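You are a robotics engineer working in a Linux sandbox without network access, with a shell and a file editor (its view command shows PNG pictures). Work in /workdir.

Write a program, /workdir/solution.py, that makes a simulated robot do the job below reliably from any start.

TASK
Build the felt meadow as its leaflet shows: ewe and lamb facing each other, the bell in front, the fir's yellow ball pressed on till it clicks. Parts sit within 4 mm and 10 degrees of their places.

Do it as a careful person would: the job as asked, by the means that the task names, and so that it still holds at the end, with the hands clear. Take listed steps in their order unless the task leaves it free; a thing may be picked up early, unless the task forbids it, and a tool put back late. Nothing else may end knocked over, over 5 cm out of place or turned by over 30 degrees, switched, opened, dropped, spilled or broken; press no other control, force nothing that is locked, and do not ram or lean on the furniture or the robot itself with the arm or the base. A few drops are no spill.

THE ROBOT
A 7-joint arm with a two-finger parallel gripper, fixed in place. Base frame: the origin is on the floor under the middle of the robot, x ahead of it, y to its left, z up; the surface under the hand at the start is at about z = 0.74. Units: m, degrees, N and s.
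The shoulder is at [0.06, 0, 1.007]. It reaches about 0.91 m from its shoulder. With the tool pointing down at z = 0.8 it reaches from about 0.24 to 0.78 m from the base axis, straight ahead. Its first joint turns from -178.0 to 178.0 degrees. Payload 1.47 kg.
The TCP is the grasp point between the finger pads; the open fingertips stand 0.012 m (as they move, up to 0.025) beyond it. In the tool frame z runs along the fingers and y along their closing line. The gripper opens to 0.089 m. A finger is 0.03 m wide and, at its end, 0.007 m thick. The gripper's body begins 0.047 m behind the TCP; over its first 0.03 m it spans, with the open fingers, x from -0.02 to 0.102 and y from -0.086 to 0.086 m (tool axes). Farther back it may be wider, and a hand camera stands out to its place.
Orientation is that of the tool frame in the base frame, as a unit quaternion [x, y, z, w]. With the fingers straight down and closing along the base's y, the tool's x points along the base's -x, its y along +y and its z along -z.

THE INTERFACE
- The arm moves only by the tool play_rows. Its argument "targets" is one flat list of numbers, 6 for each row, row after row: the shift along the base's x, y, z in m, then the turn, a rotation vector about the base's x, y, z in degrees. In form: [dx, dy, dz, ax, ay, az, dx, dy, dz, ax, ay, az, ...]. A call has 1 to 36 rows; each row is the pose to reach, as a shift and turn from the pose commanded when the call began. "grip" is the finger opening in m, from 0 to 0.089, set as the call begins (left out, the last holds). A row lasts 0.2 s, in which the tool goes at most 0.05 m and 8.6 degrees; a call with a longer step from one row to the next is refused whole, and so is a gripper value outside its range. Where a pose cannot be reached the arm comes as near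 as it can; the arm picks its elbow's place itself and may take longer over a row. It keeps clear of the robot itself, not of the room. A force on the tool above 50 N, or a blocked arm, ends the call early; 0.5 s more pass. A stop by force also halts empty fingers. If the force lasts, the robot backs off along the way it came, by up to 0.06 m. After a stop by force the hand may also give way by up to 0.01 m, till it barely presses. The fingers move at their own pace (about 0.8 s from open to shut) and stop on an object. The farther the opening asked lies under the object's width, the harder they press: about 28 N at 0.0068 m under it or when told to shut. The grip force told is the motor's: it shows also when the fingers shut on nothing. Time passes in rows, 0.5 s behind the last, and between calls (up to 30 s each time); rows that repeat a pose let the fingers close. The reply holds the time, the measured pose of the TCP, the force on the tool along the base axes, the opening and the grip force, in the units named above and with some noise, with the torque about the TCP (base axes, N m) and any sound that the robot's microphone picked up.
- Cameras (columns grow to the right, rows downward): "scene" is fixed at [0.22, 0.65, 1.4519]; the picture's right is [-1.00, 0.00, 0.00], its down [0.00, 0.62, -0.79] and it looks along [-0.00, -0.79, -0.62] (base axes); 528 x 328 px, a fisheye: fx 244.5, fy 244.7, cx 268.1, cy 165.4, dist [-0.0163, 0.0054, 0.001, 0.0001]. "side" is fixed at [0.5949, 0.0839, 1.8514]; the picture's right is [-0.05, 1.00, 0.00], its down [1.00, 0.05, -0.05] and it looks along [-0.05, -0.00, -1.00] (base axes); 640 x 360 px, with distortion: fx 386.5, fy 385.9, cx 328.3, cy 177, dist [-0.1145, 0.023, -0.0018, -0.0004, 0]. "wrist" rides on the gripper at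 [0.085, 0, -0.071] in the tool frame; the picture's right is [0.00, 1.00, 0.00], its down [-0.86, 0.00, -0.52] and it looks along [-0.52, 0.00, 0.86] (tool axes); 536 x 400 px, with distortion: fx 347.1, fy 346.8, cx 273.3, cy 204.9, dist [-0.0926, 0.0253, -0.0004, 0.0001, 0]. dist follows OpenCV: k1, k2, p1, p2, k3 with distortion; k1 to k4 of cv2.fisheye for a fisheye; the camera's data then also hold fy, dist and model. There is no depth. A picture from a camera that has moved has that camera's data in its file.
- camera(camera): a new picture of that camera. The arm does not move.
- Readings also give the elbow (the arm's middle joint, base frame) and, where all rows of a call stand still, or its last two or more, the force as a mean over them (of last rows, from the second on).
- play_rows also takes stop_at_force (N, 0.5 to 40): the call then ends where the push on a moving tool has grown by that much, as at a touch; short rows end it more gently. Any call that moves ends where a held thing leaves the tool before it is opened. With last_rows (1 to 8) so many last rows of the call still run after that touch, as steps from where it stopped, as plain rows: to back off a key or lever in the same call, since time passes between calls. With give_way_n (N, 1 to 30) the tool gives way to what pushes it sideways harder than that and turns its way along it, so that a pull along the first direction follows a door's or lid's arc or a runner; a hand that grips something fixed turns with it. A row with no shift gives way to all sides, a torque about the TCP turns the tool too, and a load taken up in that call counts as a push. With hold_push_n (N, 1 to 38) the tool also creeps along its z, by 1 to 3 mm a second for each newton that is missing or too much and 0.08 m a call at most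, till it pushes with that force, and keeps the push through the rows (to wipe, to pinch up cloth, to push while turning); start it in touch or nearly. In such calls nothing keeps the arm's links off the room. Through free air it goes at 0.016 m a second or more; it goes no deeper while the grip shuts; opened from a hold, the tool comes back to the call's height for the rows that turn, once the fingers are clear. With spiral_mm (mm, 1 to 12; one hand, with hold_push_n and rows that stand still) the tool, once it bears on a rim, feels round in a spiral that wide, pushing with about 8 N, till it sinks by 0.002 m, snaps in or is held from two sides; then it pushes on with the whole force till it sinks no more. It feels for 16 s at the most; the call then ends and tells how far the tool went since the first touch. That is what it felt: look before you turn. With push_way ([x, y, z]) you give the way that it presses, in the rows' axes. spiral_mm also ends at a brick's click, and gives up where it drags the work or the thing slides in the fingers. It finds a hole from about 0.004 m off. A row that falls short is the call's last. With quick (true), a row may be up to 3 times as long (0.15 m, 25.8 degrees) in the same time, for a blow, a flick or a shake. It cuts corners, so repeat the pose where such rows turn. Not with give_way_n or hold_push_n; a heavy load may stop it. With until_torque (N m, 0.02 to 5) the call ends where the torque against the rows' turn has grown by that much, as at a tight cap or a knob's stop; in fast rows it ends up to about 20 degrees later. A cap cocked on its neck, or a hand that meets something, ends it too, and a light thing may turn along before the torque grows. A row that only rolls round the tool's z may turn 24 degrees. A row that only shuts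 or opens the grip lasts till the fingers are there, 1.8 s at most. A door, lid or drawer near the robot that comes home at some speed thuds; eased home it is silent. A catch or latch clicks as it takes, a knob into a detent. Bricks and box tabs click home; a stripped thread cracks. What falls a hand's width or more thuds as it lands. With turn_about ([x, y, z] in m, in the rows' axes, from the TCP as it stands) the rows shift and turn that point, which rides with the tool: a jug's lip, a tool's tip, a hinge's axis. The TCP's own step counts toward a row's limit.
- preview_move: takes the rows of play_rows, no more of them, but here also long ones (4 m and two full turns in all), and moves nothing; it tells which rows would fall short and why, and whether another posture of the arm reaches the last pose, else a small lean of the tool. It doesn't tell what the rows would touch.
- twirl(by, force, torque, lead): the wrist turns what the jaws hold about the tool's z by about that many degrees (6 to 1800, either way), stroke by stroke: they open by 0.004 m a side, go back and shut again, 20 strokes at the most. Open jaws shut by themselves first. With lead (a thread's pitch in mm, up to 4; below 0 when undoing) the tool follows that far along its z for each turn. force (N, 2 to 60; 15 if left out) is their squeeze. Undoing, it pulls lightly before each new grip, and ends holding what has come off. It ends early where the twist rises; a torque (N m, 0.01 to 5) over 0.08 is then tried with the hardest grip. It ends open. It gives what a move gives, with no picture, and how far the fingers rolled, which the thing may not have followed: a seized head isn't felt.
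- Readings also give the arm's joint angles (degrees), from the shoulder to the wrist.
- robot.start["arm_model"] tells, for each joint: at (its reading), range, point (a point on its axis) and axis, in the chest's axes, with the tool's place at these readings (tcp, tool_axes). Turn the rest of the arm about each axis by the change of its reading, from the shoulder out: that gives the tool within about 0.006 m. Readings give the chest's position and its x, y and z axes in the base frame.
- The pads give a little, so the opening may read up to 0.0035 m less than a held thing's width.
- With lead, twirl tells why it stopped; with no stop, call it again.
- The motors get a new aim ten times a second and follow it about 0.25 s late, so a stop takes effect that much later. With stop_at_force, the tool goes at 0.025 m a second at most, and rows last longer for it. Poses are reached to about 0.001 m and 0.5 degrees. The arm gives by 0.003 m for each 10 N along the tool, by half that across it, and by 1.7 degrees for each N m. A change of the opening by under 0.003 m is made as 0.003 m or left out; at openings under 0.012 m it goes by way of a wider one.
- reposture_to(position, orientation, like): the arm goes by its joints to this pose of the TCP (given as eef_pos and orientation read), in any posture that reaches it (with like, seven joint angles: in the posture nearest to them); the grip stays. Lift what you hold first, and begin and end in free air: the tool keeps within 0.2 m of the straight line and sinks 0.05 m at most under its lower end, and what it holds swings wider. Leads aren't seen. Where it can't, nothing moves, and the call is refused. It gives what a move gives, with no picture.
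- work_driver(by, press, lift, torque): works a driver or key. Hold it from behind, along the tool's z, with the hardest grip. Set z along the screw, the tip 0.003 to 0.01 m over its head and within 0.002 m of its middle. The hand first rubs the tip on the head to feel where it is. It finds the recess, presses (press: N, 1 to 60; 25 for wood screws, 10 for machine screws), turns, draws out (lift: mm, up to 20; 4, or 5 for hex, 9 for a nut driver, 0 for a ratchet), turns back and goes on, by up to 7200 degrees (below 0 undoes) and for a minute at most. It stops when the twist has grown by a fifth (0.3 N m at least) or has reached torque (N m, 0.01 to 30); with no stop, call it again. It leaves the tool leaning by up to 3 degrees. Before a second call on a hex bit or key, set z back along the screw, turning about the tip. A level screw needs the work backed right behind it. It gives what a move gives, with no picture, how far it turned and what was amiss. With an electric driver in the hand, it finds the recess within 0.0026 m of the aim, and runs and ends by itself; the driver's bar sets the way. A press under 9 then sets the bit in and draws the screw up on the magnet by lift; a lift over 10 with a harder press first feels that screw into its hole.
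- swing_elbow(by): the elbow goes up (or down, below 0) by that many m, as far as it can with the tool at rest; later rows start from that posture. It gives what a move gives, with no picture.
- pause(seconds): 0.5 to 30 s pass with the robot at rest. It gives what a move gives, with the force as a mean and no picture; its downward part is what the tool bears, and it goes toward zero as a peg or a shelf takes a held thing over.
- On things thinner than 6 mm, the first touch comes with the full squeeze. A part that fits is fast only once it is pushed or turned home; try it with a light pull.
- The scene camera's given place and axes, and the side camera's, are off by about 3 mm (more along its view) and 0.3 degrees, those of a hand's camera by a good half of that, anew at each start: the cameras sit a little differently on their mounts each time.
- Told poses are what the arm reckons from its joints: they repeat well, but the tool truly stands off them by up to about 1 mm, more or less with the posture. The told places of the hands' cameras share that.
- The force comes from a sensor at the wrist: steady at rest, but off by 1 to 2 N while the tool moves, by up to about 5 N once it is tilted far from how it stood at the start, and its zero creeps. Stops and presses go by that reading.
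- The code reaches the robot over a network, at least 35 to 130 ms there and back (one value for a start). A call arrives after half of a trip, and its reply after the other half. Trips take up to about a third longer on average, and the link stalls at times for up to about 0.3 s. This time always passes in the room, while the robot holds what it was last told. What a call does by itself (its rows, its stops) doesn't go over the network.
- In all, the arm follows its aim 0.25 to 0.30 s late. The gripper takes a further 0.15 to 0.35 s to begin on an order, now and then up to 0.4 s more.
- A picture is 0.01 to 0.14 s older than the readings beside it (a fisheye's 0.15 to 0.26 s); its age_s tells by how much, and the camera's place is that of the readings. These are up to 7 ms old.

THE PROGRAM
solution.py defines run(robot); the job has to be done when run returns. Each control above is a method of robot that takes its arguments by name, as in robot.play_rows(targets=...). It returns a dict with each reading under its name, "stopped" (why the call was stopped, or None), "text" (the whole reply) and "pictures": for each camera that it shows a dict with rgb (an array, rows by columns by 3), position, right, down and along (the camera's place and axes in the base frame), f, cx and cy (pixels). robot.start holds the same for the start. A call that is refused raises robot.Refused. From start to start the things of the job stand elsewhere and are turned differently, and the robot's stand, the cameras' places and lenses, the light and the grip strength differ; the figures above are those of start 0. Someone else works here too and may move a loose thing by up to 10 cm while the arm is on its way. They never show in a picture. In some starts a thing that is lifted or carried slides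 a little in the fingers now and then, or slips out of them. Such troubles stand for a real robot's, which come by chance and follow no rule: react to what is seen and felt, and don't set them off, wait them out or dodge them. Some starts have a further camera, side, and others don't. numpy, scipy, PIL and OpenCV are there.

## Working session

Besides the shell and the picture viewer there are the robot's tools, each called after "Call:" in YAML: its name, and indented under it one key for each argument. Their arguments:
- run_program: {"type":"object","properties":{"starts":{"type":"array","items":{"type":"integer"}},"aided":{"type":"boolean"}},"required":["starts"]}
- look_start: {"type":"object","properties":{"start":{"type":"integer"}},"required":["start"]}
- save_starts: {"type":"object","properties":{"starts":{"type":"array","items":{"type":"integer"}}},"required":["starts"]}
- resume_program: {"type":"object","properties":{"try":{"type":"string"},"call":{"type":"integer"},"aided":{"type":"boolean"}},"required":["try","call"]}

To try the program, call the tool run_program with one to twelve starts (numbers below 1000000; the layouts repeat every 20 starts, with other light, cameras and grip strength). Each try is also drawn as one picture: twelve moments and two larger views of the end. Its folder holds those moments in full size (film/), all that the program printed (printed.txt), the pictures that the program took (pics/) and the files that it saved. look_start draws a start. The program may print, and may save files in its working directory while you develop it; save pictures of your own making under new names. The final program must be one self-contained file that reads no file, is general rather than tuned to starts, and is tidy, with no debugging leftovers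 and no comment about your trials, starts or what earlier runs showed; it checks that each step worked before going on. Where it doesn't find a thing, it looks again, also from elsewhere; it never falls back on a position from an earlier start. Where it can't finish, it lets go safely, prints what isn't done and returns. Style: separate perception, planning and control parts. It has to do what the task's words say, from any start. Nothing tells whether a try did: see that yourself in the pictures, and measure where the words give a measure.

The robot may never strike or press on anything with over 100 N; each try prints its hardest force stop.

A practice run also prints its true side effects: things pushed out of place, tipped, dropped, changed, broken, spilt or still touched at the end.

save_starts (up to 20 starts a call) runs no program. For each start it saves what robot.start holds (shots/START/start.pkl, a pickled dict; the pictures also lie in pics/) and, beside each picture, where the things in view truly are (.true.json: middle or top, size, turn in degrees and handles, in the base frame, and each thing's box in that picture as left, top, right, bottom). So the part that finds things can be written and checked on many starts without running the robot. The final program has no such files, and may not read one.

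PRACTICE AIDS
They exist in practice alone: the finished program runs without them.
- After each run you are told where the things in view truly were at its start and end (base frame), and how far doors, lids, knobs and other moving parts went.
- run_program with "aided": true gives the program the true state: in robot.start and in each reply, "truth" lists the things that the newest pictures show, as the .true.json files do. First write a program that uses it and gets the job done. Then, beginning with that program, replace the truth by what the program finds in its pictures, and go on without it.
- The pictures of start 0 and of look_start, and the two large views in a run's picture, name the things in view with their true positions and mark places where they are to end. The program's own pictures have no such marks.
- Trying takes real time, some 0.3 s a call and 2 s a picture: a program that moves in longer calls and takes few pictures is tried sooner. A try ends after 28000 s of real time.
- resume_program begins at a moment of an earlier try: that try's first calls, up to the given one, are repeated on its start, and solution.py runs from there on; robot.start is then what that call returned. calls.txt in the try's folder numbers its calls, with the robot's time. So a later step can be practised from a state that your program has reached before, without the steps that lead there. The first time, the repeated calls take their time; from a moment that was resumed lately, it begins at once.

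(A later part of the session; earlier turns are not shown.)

```bash
cd /workdir && cat src/20_vision.py
```

```text
# ---------------------------------------------------------------------------------------------
# Perception: the parts' shapes are fitted to pictures of the wrist camera.
# ---------------------------------------------------------------------------------------------

# Mean and spread of (log brightness, warmth, violet), measured from the board's own colour.
COLOURS = {
    "mat": ((-0.05, 0.00, 0.00), (0.35, 0.07, 0.035)),
    "grass": ((-0.07, 0.43, -0.65), (0.30, 0.08, 0.050)),
    "fir": ((-0.27, 0.02, -0.49), (0.26, 0.08, 0.085)),
    "wood": ((0.12, 0.66, -0.25), (0.36, 0.07, 0.022)),
    "beige": ((0.10, 0.48, -0.23), (0.30, 0.05, 0.018)),
    "brown": ((-0.38, 0.67, -0.15), (0.30, 0.09, 0.028)),
    "white": ((0.42, 0.19, -0.19), (0.26, 0.07, 0.022)),
    "dark": ((-0.65, 0.17, -0.18), (0.32, 0.07, 0.028)),
    "red": ((-0.25, 1.08, 0.33), (0.30, 0.16, 0.110)),
    "yellow": ((0.03, 1.12, -0.52), (0.30, 0.22, 0.075)),
    "cloth": ((-0.15, 1.10, -0.39), (0.42, 0.14, 0.045)),
    "shade": ((-1.35, 0.40, -0.35), (0.35, 0.40, 0.220)),
}
ODD_COLOUR = 0.15               # the likelihood of a colour that is none of these


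def tones(rgb):
    logs = np.log(cv2.GaussianBlur(rgb.astype(np.float32), (0, 0), 0.6) + 10)
    red, green, blue = logs.transpose(2, 0, 1)
    return np.dstack([logs.mean(2), red - blue, (red + blue) / 2 - green])


def board_tone(rgb):
    """The colour of the purple board in this picture, or None if little of it shows."""
    tone = tones(rgb)
    purple = (tone[..., 2] > 0.11) & (tone[..., 1] < 0.3) & (tone[..., 0] > 3.8)
    return np.median(tone[purple], axis=0) if purple.mean() > 0.04 else None


def evenly_lit(tone):
    """The tones without the patches of light and shade that show on the board and the grass."""
    small = tone[::4, ::4]
    board = (abs(small[..., 2]) < 0.06) & (abs(small[..., 1]) < 0.4)
    grass = (abs(small[..., 2] + 0.65) < 0.07) & (small[..., 1] > 0.3) & (small[..., 0] > -0.6)
    known = np.float32(board | grass)
    light = (small - grass[..., None] * np.float32(COLOURS["grass"][0])) * known[..., None] * np.float32([1, 1, 0])
    wide = cv2.GaussianBlur(light, (0, 0), 20) / (cv2.GaussianBlur(known, (0, 0), 20)[..., None] + 0.02)
    local = (cv2.GaussianBlur(light, (0, 0), 6) + 0.05 * wide) / (cv2.GaussianBlur(known, (0, 0), 6)[..., None] + 0.05)
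    return tone - cv2.resize(np.maximum(local, wide), tone.shape[1::-1])


@dataclass(eq=False)
class Thing:
    """A part at the pose where it was last seen."""
    part: Part
    pose: np.ndarray

    @property
    def middle(self):
        return carry(self.pose, self.part.middle)

    @property
    def tilt(self):
        return float(angle_between(self.pose[:3, 2], UP))


class View:
    """A picture with its camera. The mount is the camera's pose in the tool frame."""

    def __init__(self, picture, tool, opening, tone, mount):
        self.focal = np.array([picture["f"], picture["fy"]])
        self.centre = np.array([picture["cx"], picture["cy"]])
        self.distortion = np.array(picture["dist"], float)
        self.tones = tones(picture["rgb"]) - np.float32(tone)
        self.size = np.array(self.tones.shape[1::-1])
        layers, likely = cv2.split(evenly_lit(self.tones)), {}
        for name, (means, spreads) in COLOURS.items():
            misfit = 1 + sum(((layer - mean) / spread) ** 2 for layer, mean, spread in zip(layers, means, spreads)) / 6
            likely[name] = cv2.pow(misfit, -5) / float(np.prod(spreads))
        total = sum(likely.values()) + ODD_COLOUR
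        self._chances = {name: (value / total * 255).astype(np.uint8) for name, value in likely.items()}
        self._mixes, self.tool, self.opening = {}, tool, opening
        self.remount(mount)
        self.clear = ~self.shadow([carry(tool, points) for points in fingers(opening)], 3)

    def remount(self, mount):
        self.pose = self.tool @ mount
        self.at = self.pose[:3, 3]

    def chance(self, colours):
        """For each pixel, the chance that it has one of these colours."""
        if colours not in self._mixes:
            share = sum(self._chances[name].astype(np.float32) for name in colours) / 255
            self._mixes[colours] = 2 * share / (1 + share)
        return self._mixes[colours]

    def flat(self, points):
        """The points on the camera's unit image plane, and their depths."""
        local = (points - self.at) @ self.pose[:3, :3]
        depth = np.maximum(local[..., 2:], 5.0)
        return local[..., :2] / depth, depth

    def pixels(self, points):
        flat = self.flat(points)[0]
        x, y = flat[..., 0], flat[..., 1]
        k1, k2, p1, p2, k3 = self.distortion
        r2 = np.minimum(x * x + y * y, 1.5)
        bend = 1 + r2 * (k1 + r2 * (k2 + r2 * k3))
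        return np.stack([x * bend + 2 * p1 * x * y + p2 * (r2 + 2 * x * x),
                         y * bend + p1 * (r2 + 2 * y * y) + 2 * p2 * x * y], -1) * self.focal + self.centre

    def on_level(self, pixels, z):
        """Where the rays through these pixels meet a level plane."""
        lens = np.array([[self.focal[0], 0, self.centre[0]], [0, self.focal[1], self.centre[1]], [0, 0, 1]])
        flat = cv2.undistortPoints(np.reshape(pixels, (-1, 1, 2)).astype(float), lens, self.distortion)[:, 0]
        rays = np.c_[flat, np.ones(len(flat))] @ self.pose[:3, :3].T
        return self.at + rays * ((z - self.at[2]) / np.minimum(rays[:, 2], -1e-3))[:, None]

    def shadow(self, shapes, margin):
        """The pixels that these convex point sets cover."""
        mask = np.zeros(self.size[::-1], np.uint8)
        for points in shapes:
            outline = cv2.convexHull(np.clip(self.pixels(points), -5000, 5000).round().astype(np.int32))
            cv2.fillConvexPoly(mask, outline, 1)
        return cv2.dilate(mask, np.ones((2 * margin + 1,) * 2, np.uint8)) > 0

    def read(self, image, pixels):
        """An image's values at these pixels; zero outside it."""
        grid = pixels.reshape(len(pixels), -1, 2).astype(np.float32)
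        values = cv2.remap(image, grid[..., 0], grid[..., 1], cv2.INTER_LINEAR)
        return values.reshape(pixels.shape[:-1] + image.shape[2:])

    def shows(self, points, margin=3):
        """Whether the points lie in the picture and not behind the fingers."""
        pixels = self.pixels(points)
        inside = ((pixels >= margin) & (pixels < self.size - margin)).all(-1)
        column, row = np.clip(pixels, 0, self.size - 1).astype(int).T
        return inside & self.clear[row, column]


def first_hits(eye, points, pieces, place, grown=0.0):
    """For each piece, how far beyond each point the line of sight enters it."""
    back = inverse(place)
    start, local = carry(back, eye), carry(back, points)
    distance = np.linalg.norm(local - start, axis=1)
    return [piece.entry(start, unit(local - start), grown) - distance for piece in pieces]


def in_the_way(view, thing, others):
    """Those of the others that overlap a thing in this view."""
    def cone(of):
        way = of.middle - view.at
        return way, np.degrees(np.arcsin(min(1.0, of.part.radius / np.linalg.norm(way))))

    way, width = cone(thing)
    return [other for other in others if other is not thing
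            and angle_between(way, cone(other)[0]) < width + cone(other)[1]]


def unhidden(view, points, others):
    seen = view.shows(points)
    for other in others:
        solids = [piece for piece in other.part.pieces if piece.faces is None]
        for beyond in first_hits(view.at, points, solids, other.pose, 0.6):
            seen &= beyond > -2.0
    return seen


def outline(view, thing, others):
    """The edges of a thing that this view should show: (piece, points, outward normals in the picture)."""
    pieces = thing.part.pieces
    for piece in pieces:
        corners = carry(thing.pose, piece.corners)
        turned_away = piece.faces is not None and (thing.pose[:3, :3] @ piece.faces) @ unit(view.at - corners[0]) < 0.3
        if turned_away or not piece.weight:
            continue
        flat = view.flat(corners)[0] * view.focal
        ring = cv2.convexHull(flat.astype(np.float32), returnPoints=False)[:, 0]
        sides = flat[np.roll(ring, -1)] - flat[ring]
        lengths = np.linalg.norm(sides, axis=1) + 1e-9
        ends = np.cumsum(lengths)
        marks = np.arange(0.3, ends[-1], max(2.0, ends[-1] / 300))
        side = np.searchsorted(ends, marks)
        share = (1 - (ends[side] - marks) / lengths[side])[:, None]
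        points = corners[ring[side]] * (1 - share) + corners[np.roll(ring, -1)[side]] * share
        normals = sides[side][:, ::-1] * (1, -1) / lengths[side, None]
        seen = unhidden(view, points, others)
        solids = [other for other in pieces if other is not piece and other.faces is None and other.weight]
        for other, beyond in zip(solids, first_hits(view.at, points, solids, thing.pose)):
            seen &= np.isinf(beyond) if other.colours[0] == piece.colours[0] else beyond > -1.0
        if seen.any():
            yield piece, points[seen], normals[seen]


def find_edges(view, chance, points, normals, reach):
    """Along each normal, the offset in pixels of the nearest fitting edge, and its strength."""
    steps = np.arange(-reach - 3, reach + 3.1, 0.5)
    lines = view.pixels(points)[:, None] + normals[:, None] * steps[:, None]
    across = (normals[:, ::-1] * (1, -1))[:, None]
    tone = sum(view.read(view.tones, lines + k * across) for k in (-1, 0, 1)) * np.array([1.0, 2.1, 2.45]) / 3
    sums = np.cumsum(sum(view.read(chance, lines + k * across) for k in (-1, 0, 1)) / 3, axis=1)
    slope = np.linalg.norm(tone[:, 7:-5] - tone[:, 5:-7], axis=2)
    step = np.clip((sums[:, 5:-7] - sums[:, :-12] - sums[:, 11:-1] + sums[:, 6:-6]) / 5, 0, 1)
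    steps = steps[6:-6]
    merit = slope * (0.12 + step) * np.exp(-(steps / reach) ** 2)
    rows, best = np.arange(len(points)), np.clip(merit.argmax(1), 1, len(steps) - 2)
    before, peak, after = (slope[rows, best + k] for k in (-1, 0, 1))
    nudge = 0.25 * np.clip((before - after) / np.minimum(before - 2 * peak + after, -1e-6), -2, 2)
    return steps[best] + nudge, np.minimum(peak / 0.12, 1) * (0.25 + step[rows, best])


def misfits(view, chance, points, normals, reach):
    """For points on an edge: how their pixels move with them, how far off the edge is seen, and their weights."""
    offsets, strengths = find_edges(view, chance, points, normals, reach)
    flat, depth = view.flat(points)
    slopes = np.c_[normals, -(normals * flat).sum(1)] @ view.pose[:3, :3].T * view.focal[0] / depth
    return slopes, offsets, 0.6 * strengths / (1 + (offsets / max(0.8, reach / 2.5)) ** 2)


def levers(points, slopes, pivot):
    """How the misfits change with a shift (mm) and a turn (degrees) about the pivot."""
    return np.c_[slopes, np.radians(np.cross(points - pivot, slopes))]


def nudged(start, step, pivot):
    rot = Rotation.from_rotvec(step[3:6], degrees=True).as_matrix()
    return pose(pivot + step[:3] - rot @ pivot, rot) @ start


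def refine(thing, views, others, spread, reaches=(6, 4, 2.5, 2), axes=np.eye(3), pivot=None):
    """The thing moved to fit the edges in the views. The spread tells how far it may be off along and
    about the axes, which pass through a point of the part."""
    pivot = thing.part.middle if pivot is None else pivot
    to_axes = np.kron(np.eye(2), axes.T) / np.array(spread, float)[:, None]
    fitted, moved = Thing(thing.part, thing.pose), np.zeros(6)
    near = [in_the_way(view, thing, others) for view in views]
    for reach in reaches:
        centre = carry(fitted.pose, pivot)
        normal, pull = np.zeros((7, 7)), np.zeros(7)
        normal[:6, :6] = to_axes.T @ to_axes
        normal[6, 6] = 8.0      # blur makes all edges lie a little farther out or in
        pull[:6] = -normal[:6, :6] @ moved
        for view, blockers in zip(views, near):
            for piece, points, normals in outline(view, fitted, blockers):
                slopes, offsets, weights = misfits(view, view.chance(piece.colours), points, normals, reach)
                rows = np.c_[levers(points, slopes, centre), np.ones(len(points))]
                normal += piece.weight * rows.T @ (rows * weights[:, None])
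                pull += piece.weight * rows.T @ (offsets * weights)
        step = np.linalg.solve(normal, pull)[:6]
        fitted.pose, moved = nudged(fitted.pose, step, centre), moved + step
    return fitted


@dataclass
class Match:
    seen: float                 # how much of the thing the best view shows
    fill: float                 # how well the colours agree there
    edge: float                 # how much of its outline lies on a fitting edge

    @property
    def score(self):
        return self.fill * self.edge

    @property
    def good(self):
        return self.seen > 0.15 and self.fill > 0.3 and self.edge > 0.4 and self.score > 0.25


def match(thing, views, others):
    """How well the views agree with a thing at its pose."""
    part = thing.part
    points, normals = carry(thing.pose, part.dots), part.normals @ thing.pose[:3, :3].T
    seen, fills, edges = 0.0, np.zeros(2), np.zeros(2)
    for view in views:
        blockers = in_the_way(view, thing, others)
        facing = part.areas * np.clip((normals * unit(view.at - points)).sum(1) - 0.2, 0, 1)
        weights = facing * unhidden(view, points, blockers)
        if not weights.any():
            continue
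        solids = [piece for piece in part.pieces if piece.faces is None]
        weights = weights * (np.min(first_hits(view.at, points, solids, thing.pose), axis=0) > -1.5)
        seen = max(seen, weights.sum() / facing.sum())
        pixels, weights = view.pixels(points), weights / np.linalg.norm(view.at - thing.middle) ** 2
        for shade, colours in enumerate(part.palette):
            mine = part.shades == shade
            fills += (view.read(view.chance(colours), pixels[mine]) * weights[mine]).sum(), weights[mine].sum()
        for piece, rim, outward in outline(view, thing, blockers):
            offsets, strengths = find_edges(view, view.chance(piece.colours), rim, outward, 3)
            edges += piece.weight * np.array([(np.minimum(strengths / 0.6, 1) * np.exp(-(offsets / 1.8) ** 2)).sum(), len(rim)])
    return Match(seen, fills[0] / max(fills[1], 1e-12), edges[0] / max(edges[1], 1.0))


def rectangle(views, colour, z):
    """The pose and size of the rectangle round the largest patch of a colour, or None."""
    points = []
    for view in views:
        patch = cv2.morphologyEx(np.uint8((view.chance((colour,)) > 0.7) & view.clear), cv2.MORPH_OPEN, np.ones((5, 5)))
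        count, labels, stats, _ = cv2.connectedComponentsWithStats(patch)
        if count > 1 and stats[1:, 4].max() > 3000:
            rows, columns = np.nonzero(labels[::2, ::2] == 1 + stats[1:, 4].argmax())
            points.append(view.on_level(2 * np.c_[columns, rows], z)[:, :2])
    if not points:
        return None
    (x, y), size, angle = cv2.minAreaRect(np.vstack(points).astype(np.float32))
    return pose((x, y, z), turn(UP, angle + (90 if size[1] > size[0] else 0))), sorted(size, reverse=True)


def flat_thing(part, views, z, earlier=None):
    """The board or the slab, lying at this height, if the views show its whole length and width.
    If it was seen earlier, it has not been turned end for end since."""
    top = part.pieces[0].corners
    found = rectangle(views, part.colours[0], z + top[:, 2].max())
    if found is None or np.abs(np.array(found[1]) - np.ptp(top, axis=0)[:2]).max() > 25:
        return None
    ways = [Thing(part, found[0] @ pose((0, 0, -top[:, 2].max()), turn(UP, yaw))) for yaw in (0, 180)]
    ways = [refine(way, views, [], (8, 8, 0.01, 0.01, 0.01, 3), (8, 5, 3, 2)) for way in ways
            if earlier is None or way.pose[:3, 0] @ earlier.pose[:3, 0] >= 0]
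    return max(ways, key=lambda way: match(way, views, []).score)


def calibrate(views):
    """The camera's mount, fitted to the outline of the open fingertips."""
    mount, moved = CAMERA, np.zeros(6)
    stiffness = np.diag(1 / np.array([2, 2, 3, 0.1, 0.1, 0.2]) ** 2)
    for reach in (12, 6, 3, 2):
        normal, pull = stiffness.copy(), -stiffness @ moved
        for view in views:
            view.remount(mount)
            chance = view.chance(("dark", "shade"))
            for side, ends in product((-1, 1), finger_edges(view.opening)):
                points = carry(view.tool, np.linspace(*ends, 12) * (1, side, 1))
                along = unit(np.diff(view.flat(points[[0, -1]])[0], axis=0)).repeat(len(points), 0)
                slopes, offsets, weights = misfits(view, chance, points, along[:, ::-1] * (side, -side), reach)
                rows = -levers(points, slopes, view.at) @ np.kron(np.eye(2), view.pose[:3, :3])
                normal += rows.T @ (rows * weights[:, None])
                pull += rows.T @ (offsets * weights)
        step = np.linalg.solve(normal, pull)
        mount, moved = mount @ nudged(np.eye(4), step, np.zeros(3)), moved + step
    for view in views:
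        view.remount(mount)
    return mount


def trust(view, others):
    """How much a pixel's colour tells: nothing on the fingers and on known things, and little beside the
    board, where bench and floor have colours like the parts'."""
    shapes = [carry(other.pose, piece.corners) for other in others if other.part not in (BOARD, SLAB)
              for piece in other.part.pieces if piece.faces is None]
    board = next(other for other in others if other.part is BOARD)
    tiles = [carry(board.pose, box((x, x + 90), (y, y + 85), (9,))) for x in range(-360, 360, 90) for y in range(-170, 170, 85)]
    on_board = view.shadow([tile for tile in tiles if np.abs(view.flat(tile)[0]).max() < 3], 0)
    return np.where(on_board, 1, 0.3).astype(np.float32) * (view.clear & ~view.shadow(shapes, 1))


def blobs(view, part, others, relief):
    """Places where this view shows a patch of about the part's colour and size, with their strengths."""
    girth = np.sqrt(part.areas.sum() / 4) * view.focal[0] / max(view.at[2] - MAT_TOP, 100)
    chance = view.chance(part.colours) * trust(view, others)
    response = cv2.GaussianBlur(chance, (0, 0), girth / 3.5) - cv2.GaussianBlur(chance, (0, 0), girth / 1.2)
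    rows, columns = np.nonzero((response > 0.08) & (response == ndimage.maximum_filter(response, int(girth) | 1)))
    if not len(rows):
        return []
    pixels = np.c_[columns, rows]
    rise = min(part.middle[2], part.radius / 2)
    points = view.on_level(pixels, MAT_TOP + rise)
    points = view.at + (points - view.at) * ((view.at[2] - relief.height(points) - rise)
                                             / (view.at[2] - points[:, 2]))[:, None]
    return [(point, strength) for point, strength in zip(points, response[rows, columns]) if relief.on_table(point)]


def stances(part, count):
    """Orientations for a part that may lie any way, with so many ways to tip; the upright ones come first."""
    index = np.arange(count)
    tips, sides = np.degrees(np.arccos(1 - 2 * index / (count - 1))), index * 137.5
    axes = np.c_[np.cos(np.radians(sides)), np.sin(np.radians(sides)), np.zeros(count)]
    tipped = Rotation.from_rotvec(axes * tips[:, None], degrees=True).as_matrix()
    return (tipped[:, None] @ turn(UP, np.arange(0, 360, 360 if part.round else 18))).reshape(-1, 3, 3)


class Search:
    """Scores many poses of a part at once by the colours on which its surface would fall."""

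    def __init__(self, part, views, others, relief):
        self.part, self.views, self.relief = part, views, relief
        self.votes = []
        for view in views:
            votes, weight = np.array([2 * view.chance(colours) - 1 for colours in part.palette]), trust(view, others)
            self.votes.append(np.pad(votes * np.where(votes > 0, weight, weight > 0), [(0, 0), (1, 1), (1, 1)]))

    def score(self, rots, middles):
        """The scores, and the middles raised or lowered so that the part rests on what is under it."""
        points = np.float32(self.part.dots - self.part.middle) @ np.float32(rots).transpose(0, 2, 1)
        middles = middles.copy()
        middles[:, 2] = (self.relief.height(points + np.float32(middles)[:, None]) - points[..., 2]).max(1)
        points += middles[:, None]
        total = 0
        for view, votes in zip(self.views, self.votes):
            facing = np.maximum(np.einsum("hd,hdk->hk", unit(view.at - middles), rots) @ self.part.normals.T, 0)
            column, row = np.moveaxis(np.clip(view.pixels(points) + 1.5, 0, view.size + 1).astype(int), -1, 0)
            total = total + (facing * votes[self.part.shades, row, column]) @ self.part.areas
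        return total, middles

    def climb(self, rot, middle, steepest):
        """The best pose near a given one that is tipped by no more than so much."""
        rng, best = np.random.default_rng(0), (-np.inf, rot, middle)
        for width in (1.0, 1.0, 0.7, 0.5, 0.35, 0.25, 0.15):
            rots = Rotation.from_rotvec(rng.normal(0, 14 * width, (50, 3)), degrees=True).as_matrix() @ best[1]
            rots[angle_between(rots[:, :, 2], UP) > steepest] = best[1]
            scores, middles = self.score(rots, best[2] + rng.normal(0, (2 + self.part.radius / 8) * width, (50, 3)))
            best = max(best, (scores.max(), rots[scores.argmax()], middles[scores.argmax()]), key=lambda b: b[0])
        return best

    def poses(self, near, count):
        """The best poses near a point: about upright, either way round, and a few that are turned otherwise."""
        part = self.part
        rots = stances(part, 90 if part.round else 40)
        scores, middles = self.score(rots, np.tile(near, (len(rots), 1)))
        likeness = lambda a, b: a[:, 2] @ b[:, 2] if part.round else (np.trace(a.T @ b) - 1) / 2
        _, rot, middle = self.climb(rots[scores[:1 if part.round else 20].argmax()], near, 25)
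        upright = [self.climb(turn(UP, yaw) @ rot, middle, 25) for yaw in ((0,) if part.round else (0, 180))]
        starts = []
        for index in np.argsort(-scores):
            if len(starts) < 2 * count and all(likeness(rots[index], rots[other]) < 0.8 for other in starts):
                starts.append(index)
        tipped = sorted((self.climb(rots[index], middles[index], 180) for index in starts), key=lambda b: -b[0])
        return [Thing(part, pose(middle - rot @ part.middle, rot)) for _, rot, middle in upright + tipped[:count]]


def turned_over(thing):
    return Thing(thing.part, thing.pose @ pose((0, 0, thing.part.height), turn([1.0, 0, 0], 180)))


def right_way_up(thing):
    return turned_over(thing) if thing.part.reversible and thing.tilt > 90 else thing


def stood_up(thing):
    """The thing turned upright about its middle, the shortest way."""
    axis = unit(np.cross(thing.pose[:3, 2], UP) + (1e-6, 0, 0))
    return Thing(thing.part, nudged(thing.pose, np.r_[0, 0, 0, axis * thing.tilt], thing.middle))


def hovering(thing, relief):
    """How far a thing is above what lies under it."""
    points = carry(thing.pose, thing.part.dots)
    return (points[:, 2] - relief.height(points)).min()


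def resting(thing, views, others, relief):
    """The fit of a thing as resting on what is under it; one that is all but upright stands upright."""
    tips = 0.05 if thing.tilt < 6 else 2
    thing = stood_up(thing) if thing.tilt < 6 else thing
    ray = thing.middle - views[-1].at
    thing = Thing(thing.part, shifted(thing.pose, ray * -hovering(thing, relief) / ray[2]))
    return refine(thing, views, others, (5, 5, 0.1, tips, tips, 0.01 if thing.part.round and tips < 1 else 5))


def settled(thing, rating, views, others, relief):
    """Pictures tell distance poorly, so a fit that rests on something is preferred to a slightly better one."""
    if abs(hovering(thing, relief)) < 8:
        rested = resting(thing, views, others, relief)
        rested_rating = match(rested, views, others)
        if rested_rating.score > 0.9 * rating.score:
            return rested, rested_rating
    return thing, rating


def rivals(thing):
    """Poses in which a part has much the same outline."""
    turns = [(180, 0, 0)] if thing.part.round else [(0, 0, 180), (180, 0, 0), (0, 180, 0), (90, 0, 0), (-90, 0, 0)]
    return [Thing(thing.part, thing.pose @ nudged(np.eye(4), np.r_[0, 0, 0, by], thing.part.middle)) for by in turns]


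def neighbours(thing):
    """Poses a little way off on every side."""
    steps = np.vstack([sign * np.diag([4, 4, 0, 13, 13, 0])[[0, 1, 3, 4]] for sign in (-1, 1)])
    return [Thing(thing.part, nudged(thing.pose, step, thing.middle)) for step in steps]


def rolled(ball, views, others):
    """The ball turned so that its hole lies on a dark spot in the views; None if they show no such spot."""
    centre, bore = np.array(ball.part.holds[0].at), ball.part.pieces[1].radius
    turns = ball.pose @ pose(centre, stances(ball.part, 1200))
    poses = np.vstack([turns @ pose(UP * off - centre) for off in (-0.8, 0, 0.8, 1.6)])
    rings = lathe([(0.3 * bore, 0), (1.6 * bore, 0)], steps=8) @ poses[:, :3, :3].transpose(0, 2, 1) + poses[:, None, :3, 3]
    darkness = np.zeros(len(poses))
    for view in views:
        inner, outer = np.split(view.read(view.tones[..., 0], view.pixels(rings)), 2, axis=1)
        seen = poses[:, :3, 2] @ unit(ball.middle - view.at) > 0.25
        seen &= unhidden(view, poses[:, :3, 3], in_the_way(view, ball, others))
        darkness += seen * np.maximum(outer.min(1) - inner.mean(1), 0)
    return Thing(ball.part, poses[darkness.argmax()]) if darkness.max() > 0.07 else None


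def locate_ball(part, views, near, others, relief):
    """A ball stands upright unless its hole shows."""
    start = Search(part, views, others, relief).poses(near, 1)[0]
    ball = refine(stood_up(start), views, others, (5, 5, 2.5, 0.01, 0.01, 0.01), (6, 4, 3, 2.5, 2))
    tipped = rolled(ball, views, others)
    if tipped:
        ball = refine(tipped, views, others, (2, 2, 2, 8, 8, 8), (3, 2.5, 2))
    return settled(ball, match(ball, views, others), views, others, relief)


def locate(part, views, near, others, relief, count=4, earlier=()):
    """The pose near a point that fits the views best, and its match; upright, unless they say otherwise."""
    if part in BALLS:
        return locate_ball(part, views, near, others, relief)

    def fit(start):
        thing = right_way_up(refine(start, views, others, (5, 5, 2.5, 12, 12, 12), (12, 9, 6, 4, 3, 2)))
        return thing, match(thing, views, others)

    def merit(pair):
        return pair[1].score * (1.04 if pair[0].tilt < 10 else 1)

    fits = [fit(start) for start in Search(part, views, others, relief).poses(near, count) + list(earlier)]
    for alike, steepest in ((neighbours, 35), (rivals, 180), (neighbours, 180))[:count - 1]:
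        if max(map(merit, fits)) < 0.7:
            fits += map(fit, alike(max(fits, key=lambda pair: merit(pair) * (pair[0].tilt < steepest))[0]))
    thing, rating = max(fits, key=merit)
    return settled(thing, rating, views, others, relief)


def find(part, views, others, relief):
    """The best fit of a part anywhere in the views, or None."""
    spots = sorted((spot for view in views for spot in blobs(view, part, others, relief)), key=lambda spot: -spot[1])
    tried, best = [], None
    for point, _ in spots:
        if len(tried) < 6 and all(np.linalg.norm((point - other)[:2]) > 0.6 * part.radius for other in tried):
            tried.append(point)
            showing = sorted((view for view in views if view.shows(point[None])[0]),
                             key=lambda view: np.linalg.norm(view.at - point))
            found = locate(part, showing[:2], point, others, relief, 3) if showing else None
            if found and found[1].good and (best is None or found[1].score > best[1].score):
                best = found
            if best and best[1].score > 0.7:
                break
    return best
```

```bash
cd /workdir && cat src/25_scene.py dev/trace.py dev/resume.py dev/l.sh dev/lib.py tmp/h2.py
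```

```text
class Scene:
    """What is known of the bench: the board, the slab and the small parts, loose or in their seats."""

    def __init__(self):
        self.tone, self.mount = None, CAMERA
        self.board = self.slab = self.ground = None
        self.things, self.seated = [], {}
        self.last_seen = {}         # for each part that has gone missing, the place where it was

    def lay_out(self, board, slab=None):
        self.board, self.slab = board, slab
        self.ground = Relief(board).plus(*self.others(*self.things))

    def others(self, *but):
        return [thing for thing in [self.board, self.slab] + self.things if thing and thing not in but]

    def relief(self, without=None):
        return self.ground.plus(*(thing for thing in self.things if thing is not without))

    def loose(self, part):
        """The loose parts of a kind; those that lie about come before those on stands."""
        return sorted((thing for thing in self.things if thing.part is part and thing not in self.seated.values()),
                      key=self.on_stand)

    def lacks(self, part):
        return sum(thing.part is part for thing in self.things) < sum(seat.part is part for seat in SEATS)

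    def base(self, seat):
        return next((thing for other, thing in self.seated.items() if other.part is seat.base), self.slab)

    def stack(self, base):
        """A thing and all that is seated on it."""
        riders = [thing for seat, thing in self.seated.items() if seat.base is base.part]
        return [base] + [thing for rider in riders for thing in self.stack(rider)]

    def move(self, base, to):
        by = to @ inverse(base.pose)
        for thing in self.stack(base):
            thing.pose = by @ thing.pose

    def forget(self, base):
        for thing in self.stack(base):
            self.things.remove(thing)
            self.last_seen[thing.part] = thing.middle
        self.seated = {seat: thing for seat, thing in self.seated.items() if thing in self.things}

    def on_stand(self, thing):
        return thing.tilt < 8 and any(gap(thing.pose, self.board.pose @ at) < 4 for at in STANDS.get(thing.part, []))

    def floats(self, thing):
        """Whether a thing seems to stand upright in the air."""
        return thing.tilt < 8 and not self.on_stand(thing) and hovering(thing, self.ground) > 1.7

    def fit_on_stand(self, thing, views):
        """The fit of a part that stands in a hole or on a pin, where it can only lean or turn a little."""
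        spread = (0.6, 0.6, 0.3, 1.2, 1.2, 0.01) if thing.part.round else (2, 2, 0.3, 0.5, 0.5, 15)
        fitted = refine(thing, views, self.others(thing), spread, (5, 3, 2, 2), pivot=np.zeros(3))
        return fitted, match(fitted, views, self.others(thing))

    def spot(self, part, views):
        """Looks in the views for a missing part: on its stands, on the bench and on top of other things."""
        for at in STANDS.get(part, []):
            start = Thing(part, self.board.pose @ at)
            if self.lacks(part) and all(gap(start.pose, thing.pose) > 6 for thing in self.things):
                thing, rating = self.fit_on_stand(start, views)
                if rating.good:
                    self.things.append(thing)
        if self.lacks(part):
            found = find(part, views, self.others(), self.ground) or find(part, views, self.others(), self.relief())
            if found:
                self.things.append(found[0])

    def take_stock(self, views):
        """Notes every part that these views show; those on stands and large ones first, as they hide others."""
        for part in sorted({seat.part for seat in SEATS}, key=lambda part: (part not in STANDS, -part.areas.sum())):
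            self.spot(part, views)

    def update(self, thing, views):
        """Fits a loose thing anew to close views; tells whether the fit is beyond doubt."""
        others = self.others(thing)
        if self.on_stand(thing):
            fitted, rating = self.fit_on_stand(thing, views)
        else:
            relief = self.relief(thing) if hovering(thing, self.ground) > 12 else self.ground
            fitted, rating = locate(thing.part, views, thing.middle, others, relief, earlier=[thing])
        if not (rating.good and match(fitted, views[-1:], others).good):
            self.forget(thing)
            self.spot(thing.part, views[-1:])
            raise Trouble(f"the {thing.part.name} is not where it was")
        thing.pose = fitted.pose
        return rating.score > 0.6 and not self.floats(thing) and (thing.part not in BALLS or len(views) > 2)

    def fit_base(self, seat, view, held):
        """Fits anew what a part is about to go on; tells whether it is still about where it was."""
        base = self.base(seat)
        others = self.others(base) + [held]
        pivot, spread = seat.at[:3, 3], (1.5, 1.5, 0.4, 0.7, 0.7, 2)
        if base.part is SLAB:
            spread = (1.0, 1.0, 0.01, 0.01, 0.01, 0.2)
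        elif base.part is TRUNK:
            pivot, spread = np.zeros(3), (0.4, 0.4, 0.3, 2, 2, 0.01)
        fitted = refine(base, [view], others, spread, (8, 5, 3, 2, 2), pivot=pivot)
        there = match(fitted, [view], others).edge > 0.45
        if there:
            self.move(base, fitted.pose)
        return there

    @staticmethod
    def fit_held(held, hold, view):
        """The fit of what the hand holds, which may have slid down or swung between the pads."""
        spread = (0.6, 0.3, 2.5, 0.5, 1.5, 0.01 if held.part.round else 1.5)
        fits = [refine(Thing(held.part, raised(held.pose, -slide)), [view], [], spread, (6, 4, 3, 2),
                       view.tool[:3, :3], np.array(hold.at)) for slide in (0, 4, 8)]
        return max(fits, key=lambda fit: match(fit, [view], []).edge - 0.025 * gap(fit.pose, held.pose))

    def fit_seated(self, seat, views):
        """How much too high a part stands in its seat; None if the views do not show it there."""
        goal, known = self.base(seat).pose @ seat.at, self.seated.get(seat)
        others = self.others(known)
        spread = (0.8, 0.8, 2.5, 1.5, 1.5, 0.01 if seat.part.round else 3)
        fits = [refine(Thing(seat.part, raised(goal, lift)), views, others, spread, pivot=np.array(seat.mouth))
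                for lift in (0, 4, 8)]
        thing, rating = max(((fit, match(fit, views, others)) for fit in fits),
                            key=lambda pair: pair[1].score - 0.01 * gap(pair[0].pose, goal))
        shift = thing.middle - carry(goal, seat.part.middle)
        angle = angle_between(thing.pose[:3, 2], goal[:3, 2]) if seat.part.round else np.linalg.norm(swing(goal, thing.pose))
        shown = rating.fill > 0.9 and rating.edge > 0.25 if seat.part in (POMPOM, *TIERS) else rating.good
        if not shown or np.hypot(*shift[:2]) > (5 if seat.base is TRUNK else 3.3) or angle > 8 or shift[2] < -5:
            return None
        if known is None:
            self.things.append(thing)
        self.seated.setdefault(seat, thing).pose = thing.pose
        return shift[2]




# ---- development tracing (not part of the final program)
import sys, pickle, time, traceback, zlib
np.set_printoptions(precision=1, suppress=True, linewidth=200)
_T = dict(n=0, t=0.0, calls=0, truth={}, job=None, cpu=time.process_time(), m=None)
_CAP = 1600
_ONLY = None
if _ONLY:
    _miss0 = Job.missing
    Job.missing = lambda self: [s for s in _miss0(self) if SEATS.index(s) in _ONLY]
    Job.review = lambda self: None
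class _Cap(BaseException): pass
def _log(*a): print(f"[{_T['t']:.0f}s c{_T['calls']}]", *a, flush=True)
def _truth(r):
    t = r.get('truth')
    if t: _T['truth'] = t if isinstance(t, list) else t.get('things', [])
_read0 = Arm._read
def _read(self, reply):
    _read0(self, reply); _T['t'] = reply['time']; _T['reply'] = {k: v for k, v in reply.items() if k not in ('pictures', 'truth')}
    if 'heard' in reply.get('text', ''): _log('   HEARD', reply['text'].partition('heard')[2][:60].split('\n')[0])
    if reply.get('stopped') and 'as much as' not in reply['stopped']: _log('   STOP', reply['stopped'][:90], self.pose[:3, 3], self.force, [f.name for f in traceback.extract_stack()[-9:-2] if f.name[0] not in '_g'])
    if _T['t'] > _CAP: raise _Cap()
Arm._read = _read
_play0 = Arm.play
def _play(self, poses, *a, **k):
    _T['calls'] += (len(poses) + 35) // 36
    return _play0(self, poses, *a, **k)
Arm.play = _play
def _picture(self):
    r = self.robot.camera(camera='wrist'); _T['calls'] += 1; _T['n'] += 1; _truth(r); j = _T['job']; sc = j.scene
    p = dict(r['pictures']['wrist']); p['jpg'] = cv2.imencode('.png', p.pop('rgb'))[1]
    pickle.dump(dict(picture=p, state=_T['reply'], truth=_T['truth'], tone=sc.tone, mount=sc.mount, where=[f.name for f in traceback.extract_stack()[-7:-1]],
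                     things=[(t.part.name, t.pose) for t in sc.others()], seated={SEATS.index(s): sc.others().index(t) for s, t in sc.seated.items()},
                     held=j.held and (j.held.part.name, j.held.pose, j.held.part.holds.index(j.hold))), open(f"v{_T['n']:03d}.pkl", 'wb'))
    return r['pictures']['wrist']
Arm.picture = _picture
def _wrap(cls, name, show):
    f = getattr(cls, name); static = isinstance(cls.__dict__[name], staticmethod)
    def g(self, *a, **k):
        pre = [x.pose.copy() if isinstance(x, Thing) else self.base(x).pose.copy() if isinstance(x, Seat) and cls is Scene else None for x in a]
        out = f(*a, **k) if static else f(self, *a, **k); s = show(self, a, out, pre)
        if s: _log(s)
        return out
    setattr(cls, name, g)
_match0 = match
def match(thing, views, others):
    m = _match0(thing, views, others); _T.setdefault('ms', []).append((thing, m)); del _T['ms'][:-3]; return m
_m = lambda m: f"m{m.seen:.2f}/{m.fill:.2f}/{m.edge:.2f}"
def _d(a, b, part, R=np.eye(3), at=None):
    at = part.middle if at is None else at
    return f"d{(carry(b, at) - carry(a, at)) @ R} r{swing(a, b) @ R}"
_N = {'black leg':BLACK_LEG,'brown leg':BROWN_LEG,'ewe body':EWE,'lamb body':LAMB,'ewe head':EWE_HEAD,'lamb head':LAMB_HEAD,'bell collar':COLLAR,'tail pompom':POMPOM,'felt top ball':BALL,'largest fir tier':TIERS[0],'large fir tier':TIERS[1],'small fir tier':TIERS[2],'smallest fir tier':TIERS[3],'fir trunk':TRUNK}
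def _vs(thing, tool=np.eye(4)):
    c = carry(thing.pose, (thing.part.corners.min(0) + thing.part.corners.max(0)) / 2)
    T = [t for t in _T['truth'] if _N.get(t['name']) is thing.part]
    if not T: return ''
    t = min(T, key=lambda t: np.linalg.norm(np.array(t['centre']) * 1000 - c))
    return f"TRUE{(np.array(t['centre']) * 1000 - c) @ tool[:3, :3]} tilt{t.get('tilt')}" + ('' if thing.part.round else f" yaw{wrap(t['yaw'] - heading(thing.pose[:3, 0])):.0f}")
def _seated(s, a, o, p):
    goal = s.base(a[0]).pose @ a[0].at; t, m = max(_T['ms'], key=lambda pair: pair[1].score - 0.01 * gap(pair[0].pose, goal))
    return f"  v{_T['n']} seated {a[0].part.name} {'NONE' if o is None else 'ok'} {_d(goal, t.pose, t.part)} {_m(m)} {_vs(Thing(a[0].part, goal))}"
_wrap(Scene, 'take_stock', lambda s, a, o, p: 'stock ' + '; '.join(f"{t.part.name[:7]} {carry(inverse(s.board.pose), t.middle)[:2].round().astype(int)} t{t.tilt:.0f}" for t in s.things if not s.on_stand(t)) + f" | on stands {sum(s.on_stand(t) for t in s.things)} mount {s.mount[:3,3]}")
_wrap(Scene, 'update', lambda s, a, o, p: f"  v{_T['n']} update {a[0].part.name} {o} d{a[0].middle - carry(p[0], a[0].part.middle)} tilt{a[0].tilt:.0f} " + ' '.join(_m(_match0(a[0], [v], s.others(a[0]))) for v in a[1][-2:]) + ' ' + _vs(a[0]))
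_wrap(Scene, 'fit_held', lambda s, a, o, p: f"  v{_T['n']} held {_d(p[0], o.pose, a[0].part, a[2].tool[:3,:3], a[1].at)} {_m(_match0(o, [a[2]], []))} {_vs(o, a[2].tool)}")
_wrap(Scene, 'fit_base', lambda s, a, o, p: f"  v{_T['n']} base {'' if o else 'NONE'} {_d(p[0], _T['ms'][-1][0].pose, a[0].base, at=np.add(a[0].at[:3,3], UP*a[0].depth))} {_m(_T['ms'][-1][1])}")
_wrap(Scene, 'fit_seated', _seated)
_wrap(Job, 'take', lambda s, a, o, p: f"TAKE {a[0].part.name} h{a[0].part.holds.index(a[1].hold)} at{carry(a[1].held, a[1].hold.at)} ang{np.array(hand_angles(a[1].tool))} w{s.arm.opening:.1f} gf{s.arm.squeeze}")
_wrap(Arm, 'unwind', lambda s, a, o, p: 'UNWOUND')
_wrap(Job, 'park', lambda s, a, o, p: "PARKED")
_wrap(Job, 'survey', lambda s, a, o, p: "SURVEYED")
_wrap(Job, 'review', lambda s, a, o, p: f"REVIEWED {[x.part.name for x in s.missing()]}")
_wrap(Job, 'press', lambda s, a, o, p: f"  PRESSED {a[0].part.name} click {s.arm.clicked}")
_wrap(Arm, 'holds', lambda s, a, o, p: '' if o else f"  NOHOLD w{s.opening:.1f} gf{s.squeeze} for {a[0].width}")
_feel0 = Arm.feel
def _feel(self, goal, force, step=5):
    o = _feel0(self, goal, force, step)
    if o: _T.setdefault('touch', []).append(round(float(self.pose[2, 3] - goal[2, 3]), 1))
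    return o
Arm.feel = _feel
_ins0 = Job.insert
def _ins(self, seat, placing):
    _T['touch'] = []; o = _ins0(self, seat, placing)
    _log(f"  insert {o} short{placing.short:.1f} T{_T['touch']} ang{np.array(hand_angles(self.arm.pose))} F{self.arm.force}"); return o
Job.insert = _ins
_rest0 = Arm.rest
def _rest(self, at=None):
    o = _rest0(self, at); _T.setdefault('touch', []).append(round(float(o[2]), 1)); return o
Arm.rest = _rest
_ease0 = Job.ease_on
def _ease(self, seat, placing):
    _T['touch'] = []; o = _ease0(self, seat, placing)
    _log(f"  ease {o} short{placing.short:.1f} F{_T['touch']} lean{self.scene.base(seat).pose[:2, 2] * 127} w{self.arm.opening:.1f}"); return o
Job.ease_on = _ease
_init0 = Job.__init__
def _init(self, robot): _T['job'] = self; _init0(self, robot)
Job.__init__ = _init
_tr0 = Trouble.__init__
def _tr(self, *a): _tr0(self, *a); _log('   raise', str(a[0])[:70], [f.name for f in traceback.extract_stack()[-7:-1] if f.name[0] != '_' and f.name != 'g'])
Trouble.__init__ = _tr
_run0 = run
def run(robot):
    out = sys.stdout; sys.stdout = open('log.txt', 'w'); _truth(robot.start)
    try: _run0(robot)
    except _Cap: print('Stopped: CAP')
    except Exception: traceback.print_exc(file=sys.stdout)
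    _log('END cpu', round(time.process_time() - _T['cpu'])); sys.stdout.flush(); sys.stdout = out
    print(''.join(l for l in open('log.txt') if l.startswith(('Trouble', 'Stopped', 'Not done', 'The meadow')) or 'Error' in l or 'END' in l)[-700:])
# resume.py RUN n codefile [cap]: solution.py that restores the scene of picture n and runs the code (job, arm, scene)
import sys,pickle,base64,glob,re
run,n,code=sys.argv[1],int(sys.argv[2]),sys.argv[3]
r=pickle.load(open(f'/workdir/runs/{run}/v{n:03d}.pkl','rb')); 
import numpy as np
st=dict(tone=r['tone'].tolist(),mount=r['mount'].tolist(),things=[(a,b.tolist()) for a,b in r['things']],seated=r['seated'],held=r['held'] and (r['held'][0],r['held'][1].tolist(),r['held'][2]))
src=''.join(open(f).read() for f in sorted(glob.glob('/workdir/src/*.py')))+open('/workdir/dev/trace.py').read()
if len(sys.argv)>4: src=src.replace('_CAP = 1600',f'_CAP = {sys.argv[4]}')
body=open(code).read() if code!='-' else 'job.go_on()'
src+=f'''
_ST={st!r}
def _run0(robot):
    job=Job(robot); arm,scene=job.arm,job.scene; P={{p.name:p for p in [BOARD,SLAB]+[s.part for s in SEATS]}}
    T=[Thing(P[a],np.array(b)) for a,b in _ST['things']]; scene.tone,scene.mount=np.array(_ST['tone']),np.array(_ST['mount'])
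    scene.things=[t for t in T if t.part not in (BOARD,SLAB)]; scene.lay_out(*[t for t in T if t.part in (BOARD,SLAB)]); scene.seated={{SEATS[i]:T[k] for i,k in _ST['seated'].items()}}
    job.done=set(scene.seated)
    if _ST['held']: job.held=Thing(P[_ST['held'][0]],np.array(_ST['held'][1])); job.hold=job.held.part.holds[_ST['held'][2]]
    exec({body!r},globals(),locals()|dict(job=job,arm=arm,scene=scene)) if 0 else exec({body!r},globals()|dict(job=job,arm=arm,scene=scene,robot=robot))
'''
open('/workdir/solution.py','w').write(src)
m=re.search(rf'c(\d+)\]\s+v{n} ',open(f'/workdir/runs/{run}/log.txt').read()); print('picture call',m and m[1])
#!/bin/bash
# l.sh run from-pattern lines [grep -v pattern] [width]
sed -n "/$2/,\$p" /workdir/runs/$1/log.txt | grep -v "^Trouble${4:+\\|$4}" | head -${3:-30} | sed -e 's/ \+/ /g' -e 's/\[ /[/g' -e 's/ \]/]/g' -e 's/stopped in row//' -e 's/the held thing left the tool; the commanded pose is.*/LEFT/' -e "s/\['run', 'build', 'fill', /[/" -e "s/\['build', 'fill', /[/" -e "s/'//g" | cut -c1-${5:-140}
import pickle,glob,os,time,sys
_src=''.join(open(f).read() for f in sorted(glob.glob('/workdir/src/*.py')))
open('/workdir/tmp/built.py','w').write(_src); sys.path.insert(0,'/workdir/tmp')
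exec(compile(_src,'/workdir/tmp/built.py','exec'))
np.set_printoptions(precision=2,suppress=True,linewidth=170)
def rd(f): return pickle.load(open(f,'rb'))
def toolpose(s): return pose(1000*np.array(s['eef_pos']),Rotation.from_quat(s['orientation']).as_matrix())
def load(f,tone=None,mount=CAMERA):
    r=rd(f); p=r['pictures']['wrist']; s=r['state']
    v=View(p,toolpose(s),1000*s['grip_width'],board_tone(p['rgb']) if tone is None else tone,mount); v.rgb=p['rgb']; v.tool=toolpose(s); v.name=os.path.basename(f)[:-4]; v.opening=1000*s['grip_width']; return v
PAL=dict(mat=(120,80,170),grass=(110,200,60),fir=(0,100,70),wood=(230,170,70),beige=(0,220,220),brown=(130,60,20),white=(255,255,255),dark=(60,60,60),red=(255,0,0),yellow=(255,255,0),cloth=(170,130,0),shade=(0,0,120))
def labels(v):
    im=sum(v._chances[n][...,None]/255*np.array(c) for n,c in PAL.items()); im[~v.clear]=im[~v.clear]*0.5+[100,0,60]; return im.astype(np.uint8)
def crop(v,things,others=(),size=240,text='',centre=None,span=None,img=None):
    t=things[0]; uv=v.pixels(carry(t.pose,t.part.corners)); m=(uv.max(0)+uv.min(0))/2 if centre is None else centre; sc=size/(span or (uv.max(0)-uv.min(0)).max()*1.15+14)
    im=cv2.warpAffine(v.rgb if img is None else img,np.array([[-sc,0,size/2+m[0]*sc],[0,-sc,size/2+m[1]*sc]]),(size,size),flags=cv2.INTER_CUBIC)
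    for t in things:
        for p,P,n in outline(v,t,in_the_way(v,t,others)):
            for q in v.pixels(P): 
                x,y=np.round(size/2-(q-m)*sc).astype(int)
                if 0<=x<size and 0<=y<size: im[y:y+2,x:x+2]=(0,255,255)
    for k,l in enumerate(text.split('\n')): cv2.putText(im,l,(2,12+13*k),0,0.42,(255,255,0),1)
    return im
def sheet(ims,cols,out='/workdir/tmp/a.png'):
    ims=list(ims)
    while len(ims)%cols: ims.append(ims[0]*0)
    cv2.imwrite(out,np.vstack([np.hstack(ims[i:i+cols]) for i in range(0,len(ims),cols)])[...,::-1])
NAMES={'meadow slab':SLAB,'black leg':BLACK_LEG,'brown leg':BROWN_LEG,'ewe body':EWE,'lamb body':LAMB,'ewe head':EWE_HEAD,'lamb head':LAMB_HEAD,'bell collar':COLLAR,'tail pompom':POMPOM,'felt top ball':BALL,'largest fir tier':TIERS[0],'large fir tier':TIERS[1],'small fir tier':TIERS[2],'smallest fir tier':TIERS[3],'fir trunk':TRUNK}
SETS=(0,2,3,4,6,8,11,12,13,16,19)
def truth(i):
    T=rd(f'/workdir/data/{i}/things.pkl'); out={}
    for n,t in T.items():
        if n in NAMES:
            p=NAMES[n]; R=turn(UP,t['yaw']); c=(p.corners.min(0)+p.corners.max(0))/2; out[p]=Thing(p,pose(np.array(t['centre'])*1000-R@c,R)); out[p].true=t
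    t=T['fir trunk']; RB=turn(UP,t['yaw']); o=np.array(t['centre'])*1000-RB@[230,-40,0]; o[2]=740; out[BOARD]=Thing(BOARD,pose(o,RB))
    return out
PARTS={p.name:p for p in [BOARD,*NAMES.values()]}
_M={}
def mount_of(run):
    if run not in _M:
        _M[run]=CAMERA; _M[run]=calibrate([shot(run,n) for n in range(1,5)])
    return _M[run]
def shot(run,n):
    """a traced picture: view with .scene, .held, .truth"""
    r=rd(f'/workdir/runs/{run}/v{n:03d}.pkl'); p=r['picture']; p['rgb']=cv2.imdecode(p['jpg'],1); s=r['state']
    if run<'021': r['mount']=mount_of(run)
    v=View(p,toolpose(s),1000*s['grip_width'],r['tone'] if r['tone'] is not None else board_tone(p['rgb']),r['mount']); v.rgb=p['rgb']; v.tool=toolpose(s); v.r=r
    sc=v.scene=Scene(); T=[Thing(PARTS[n],q) for n,q in r['things']]; sc.tone,sc.mount=r['tone'],r['mount']
    if T:
        sc.things=[t for t in T if t.part not in (BOARD,SLAB)]; sc.lay_out(*[t for t in T if t.part in (BOARD,SLAB)]); sc.seated={SEATS[i]:T[k] for i,k in r['seated'].items()}
    v.held=r['held'] and Thing(PARTS[r['held'][0]],v.tool@r['held'][1]); v.hold=r['held'] and v.held.part.holds[r['held'][2]]
    v.truth=[t for t in r['truth'] if t['name'] in NAMES]
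    return v
def full(v,things=None,text=''):
    im=v.rgb.copy(); T=(v.scene.things+([v.held] if v.held else [])) if things is None else things
    for t in T:
        for p,P,n in outline(v,t,in_the_way(v,t,v.scene.others())):
            for x,y in v.pixels(P).round().astype(int):
                if 0<=x<536 and 0<=y<400: im[y,x]=(0,255,255)
    cv2.putText(im,text,(4,16),0,0.55,(255,255,0),1); return im
exec(open('/workdir/tmp/h1.py').read().split('def one')[0])
def one(j):
    run,n,name,tilt=j; V=[shot(run,n+k) for k in range(3)]; sc=V[-1].scene; part=PARTS[name]; t=sc.loose(part)[0]; others=sc.others(t)
    ball=refine(stood_up(t),V,others,(5,5,2.5,0.01,0.01,0.01),(6,4,3,2.5,2))
    return j,ball.pose,[(v.rgb,v.tones,v.tool,v.pose,v.focal,v.centre,v.distortion,v.opening) for v in V][:0],crops(V,ball)
def crops(V,ball):
    out=[]
    for v in V:
        c=carry(ball.pose,ball.part.holds[0].at); m=v.pixels(c[None])[0]; sz=80; sc=sz/(ball.part.holds[0].width*1.3*347/np.linalg.norm(c-v.at))
        out.append(cv2.warpAffine(v.rgb,np.array([[-sc,0,sz/2+m[0]*sc],[0,-sc,sz/2+m[1]*sc]]),(sz,sz),flags=cv2.INTER_CUBIC))
    return np.hstack(out)
with Pool(4) as p: R=p.map(one,jobs)
pickle.dump([(j,q) for j,q,_,_ in R],open('/workdir/tmp/balls.pkl','wb'))
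ims=[]
for k,(j,q,_,im) in enumerate(R):
    cv2.putText(im,f"{k} t{j[3]}",(1,10),0,.4,(0,255,255),1); ims.append(im)
sheet(ims,7)
```

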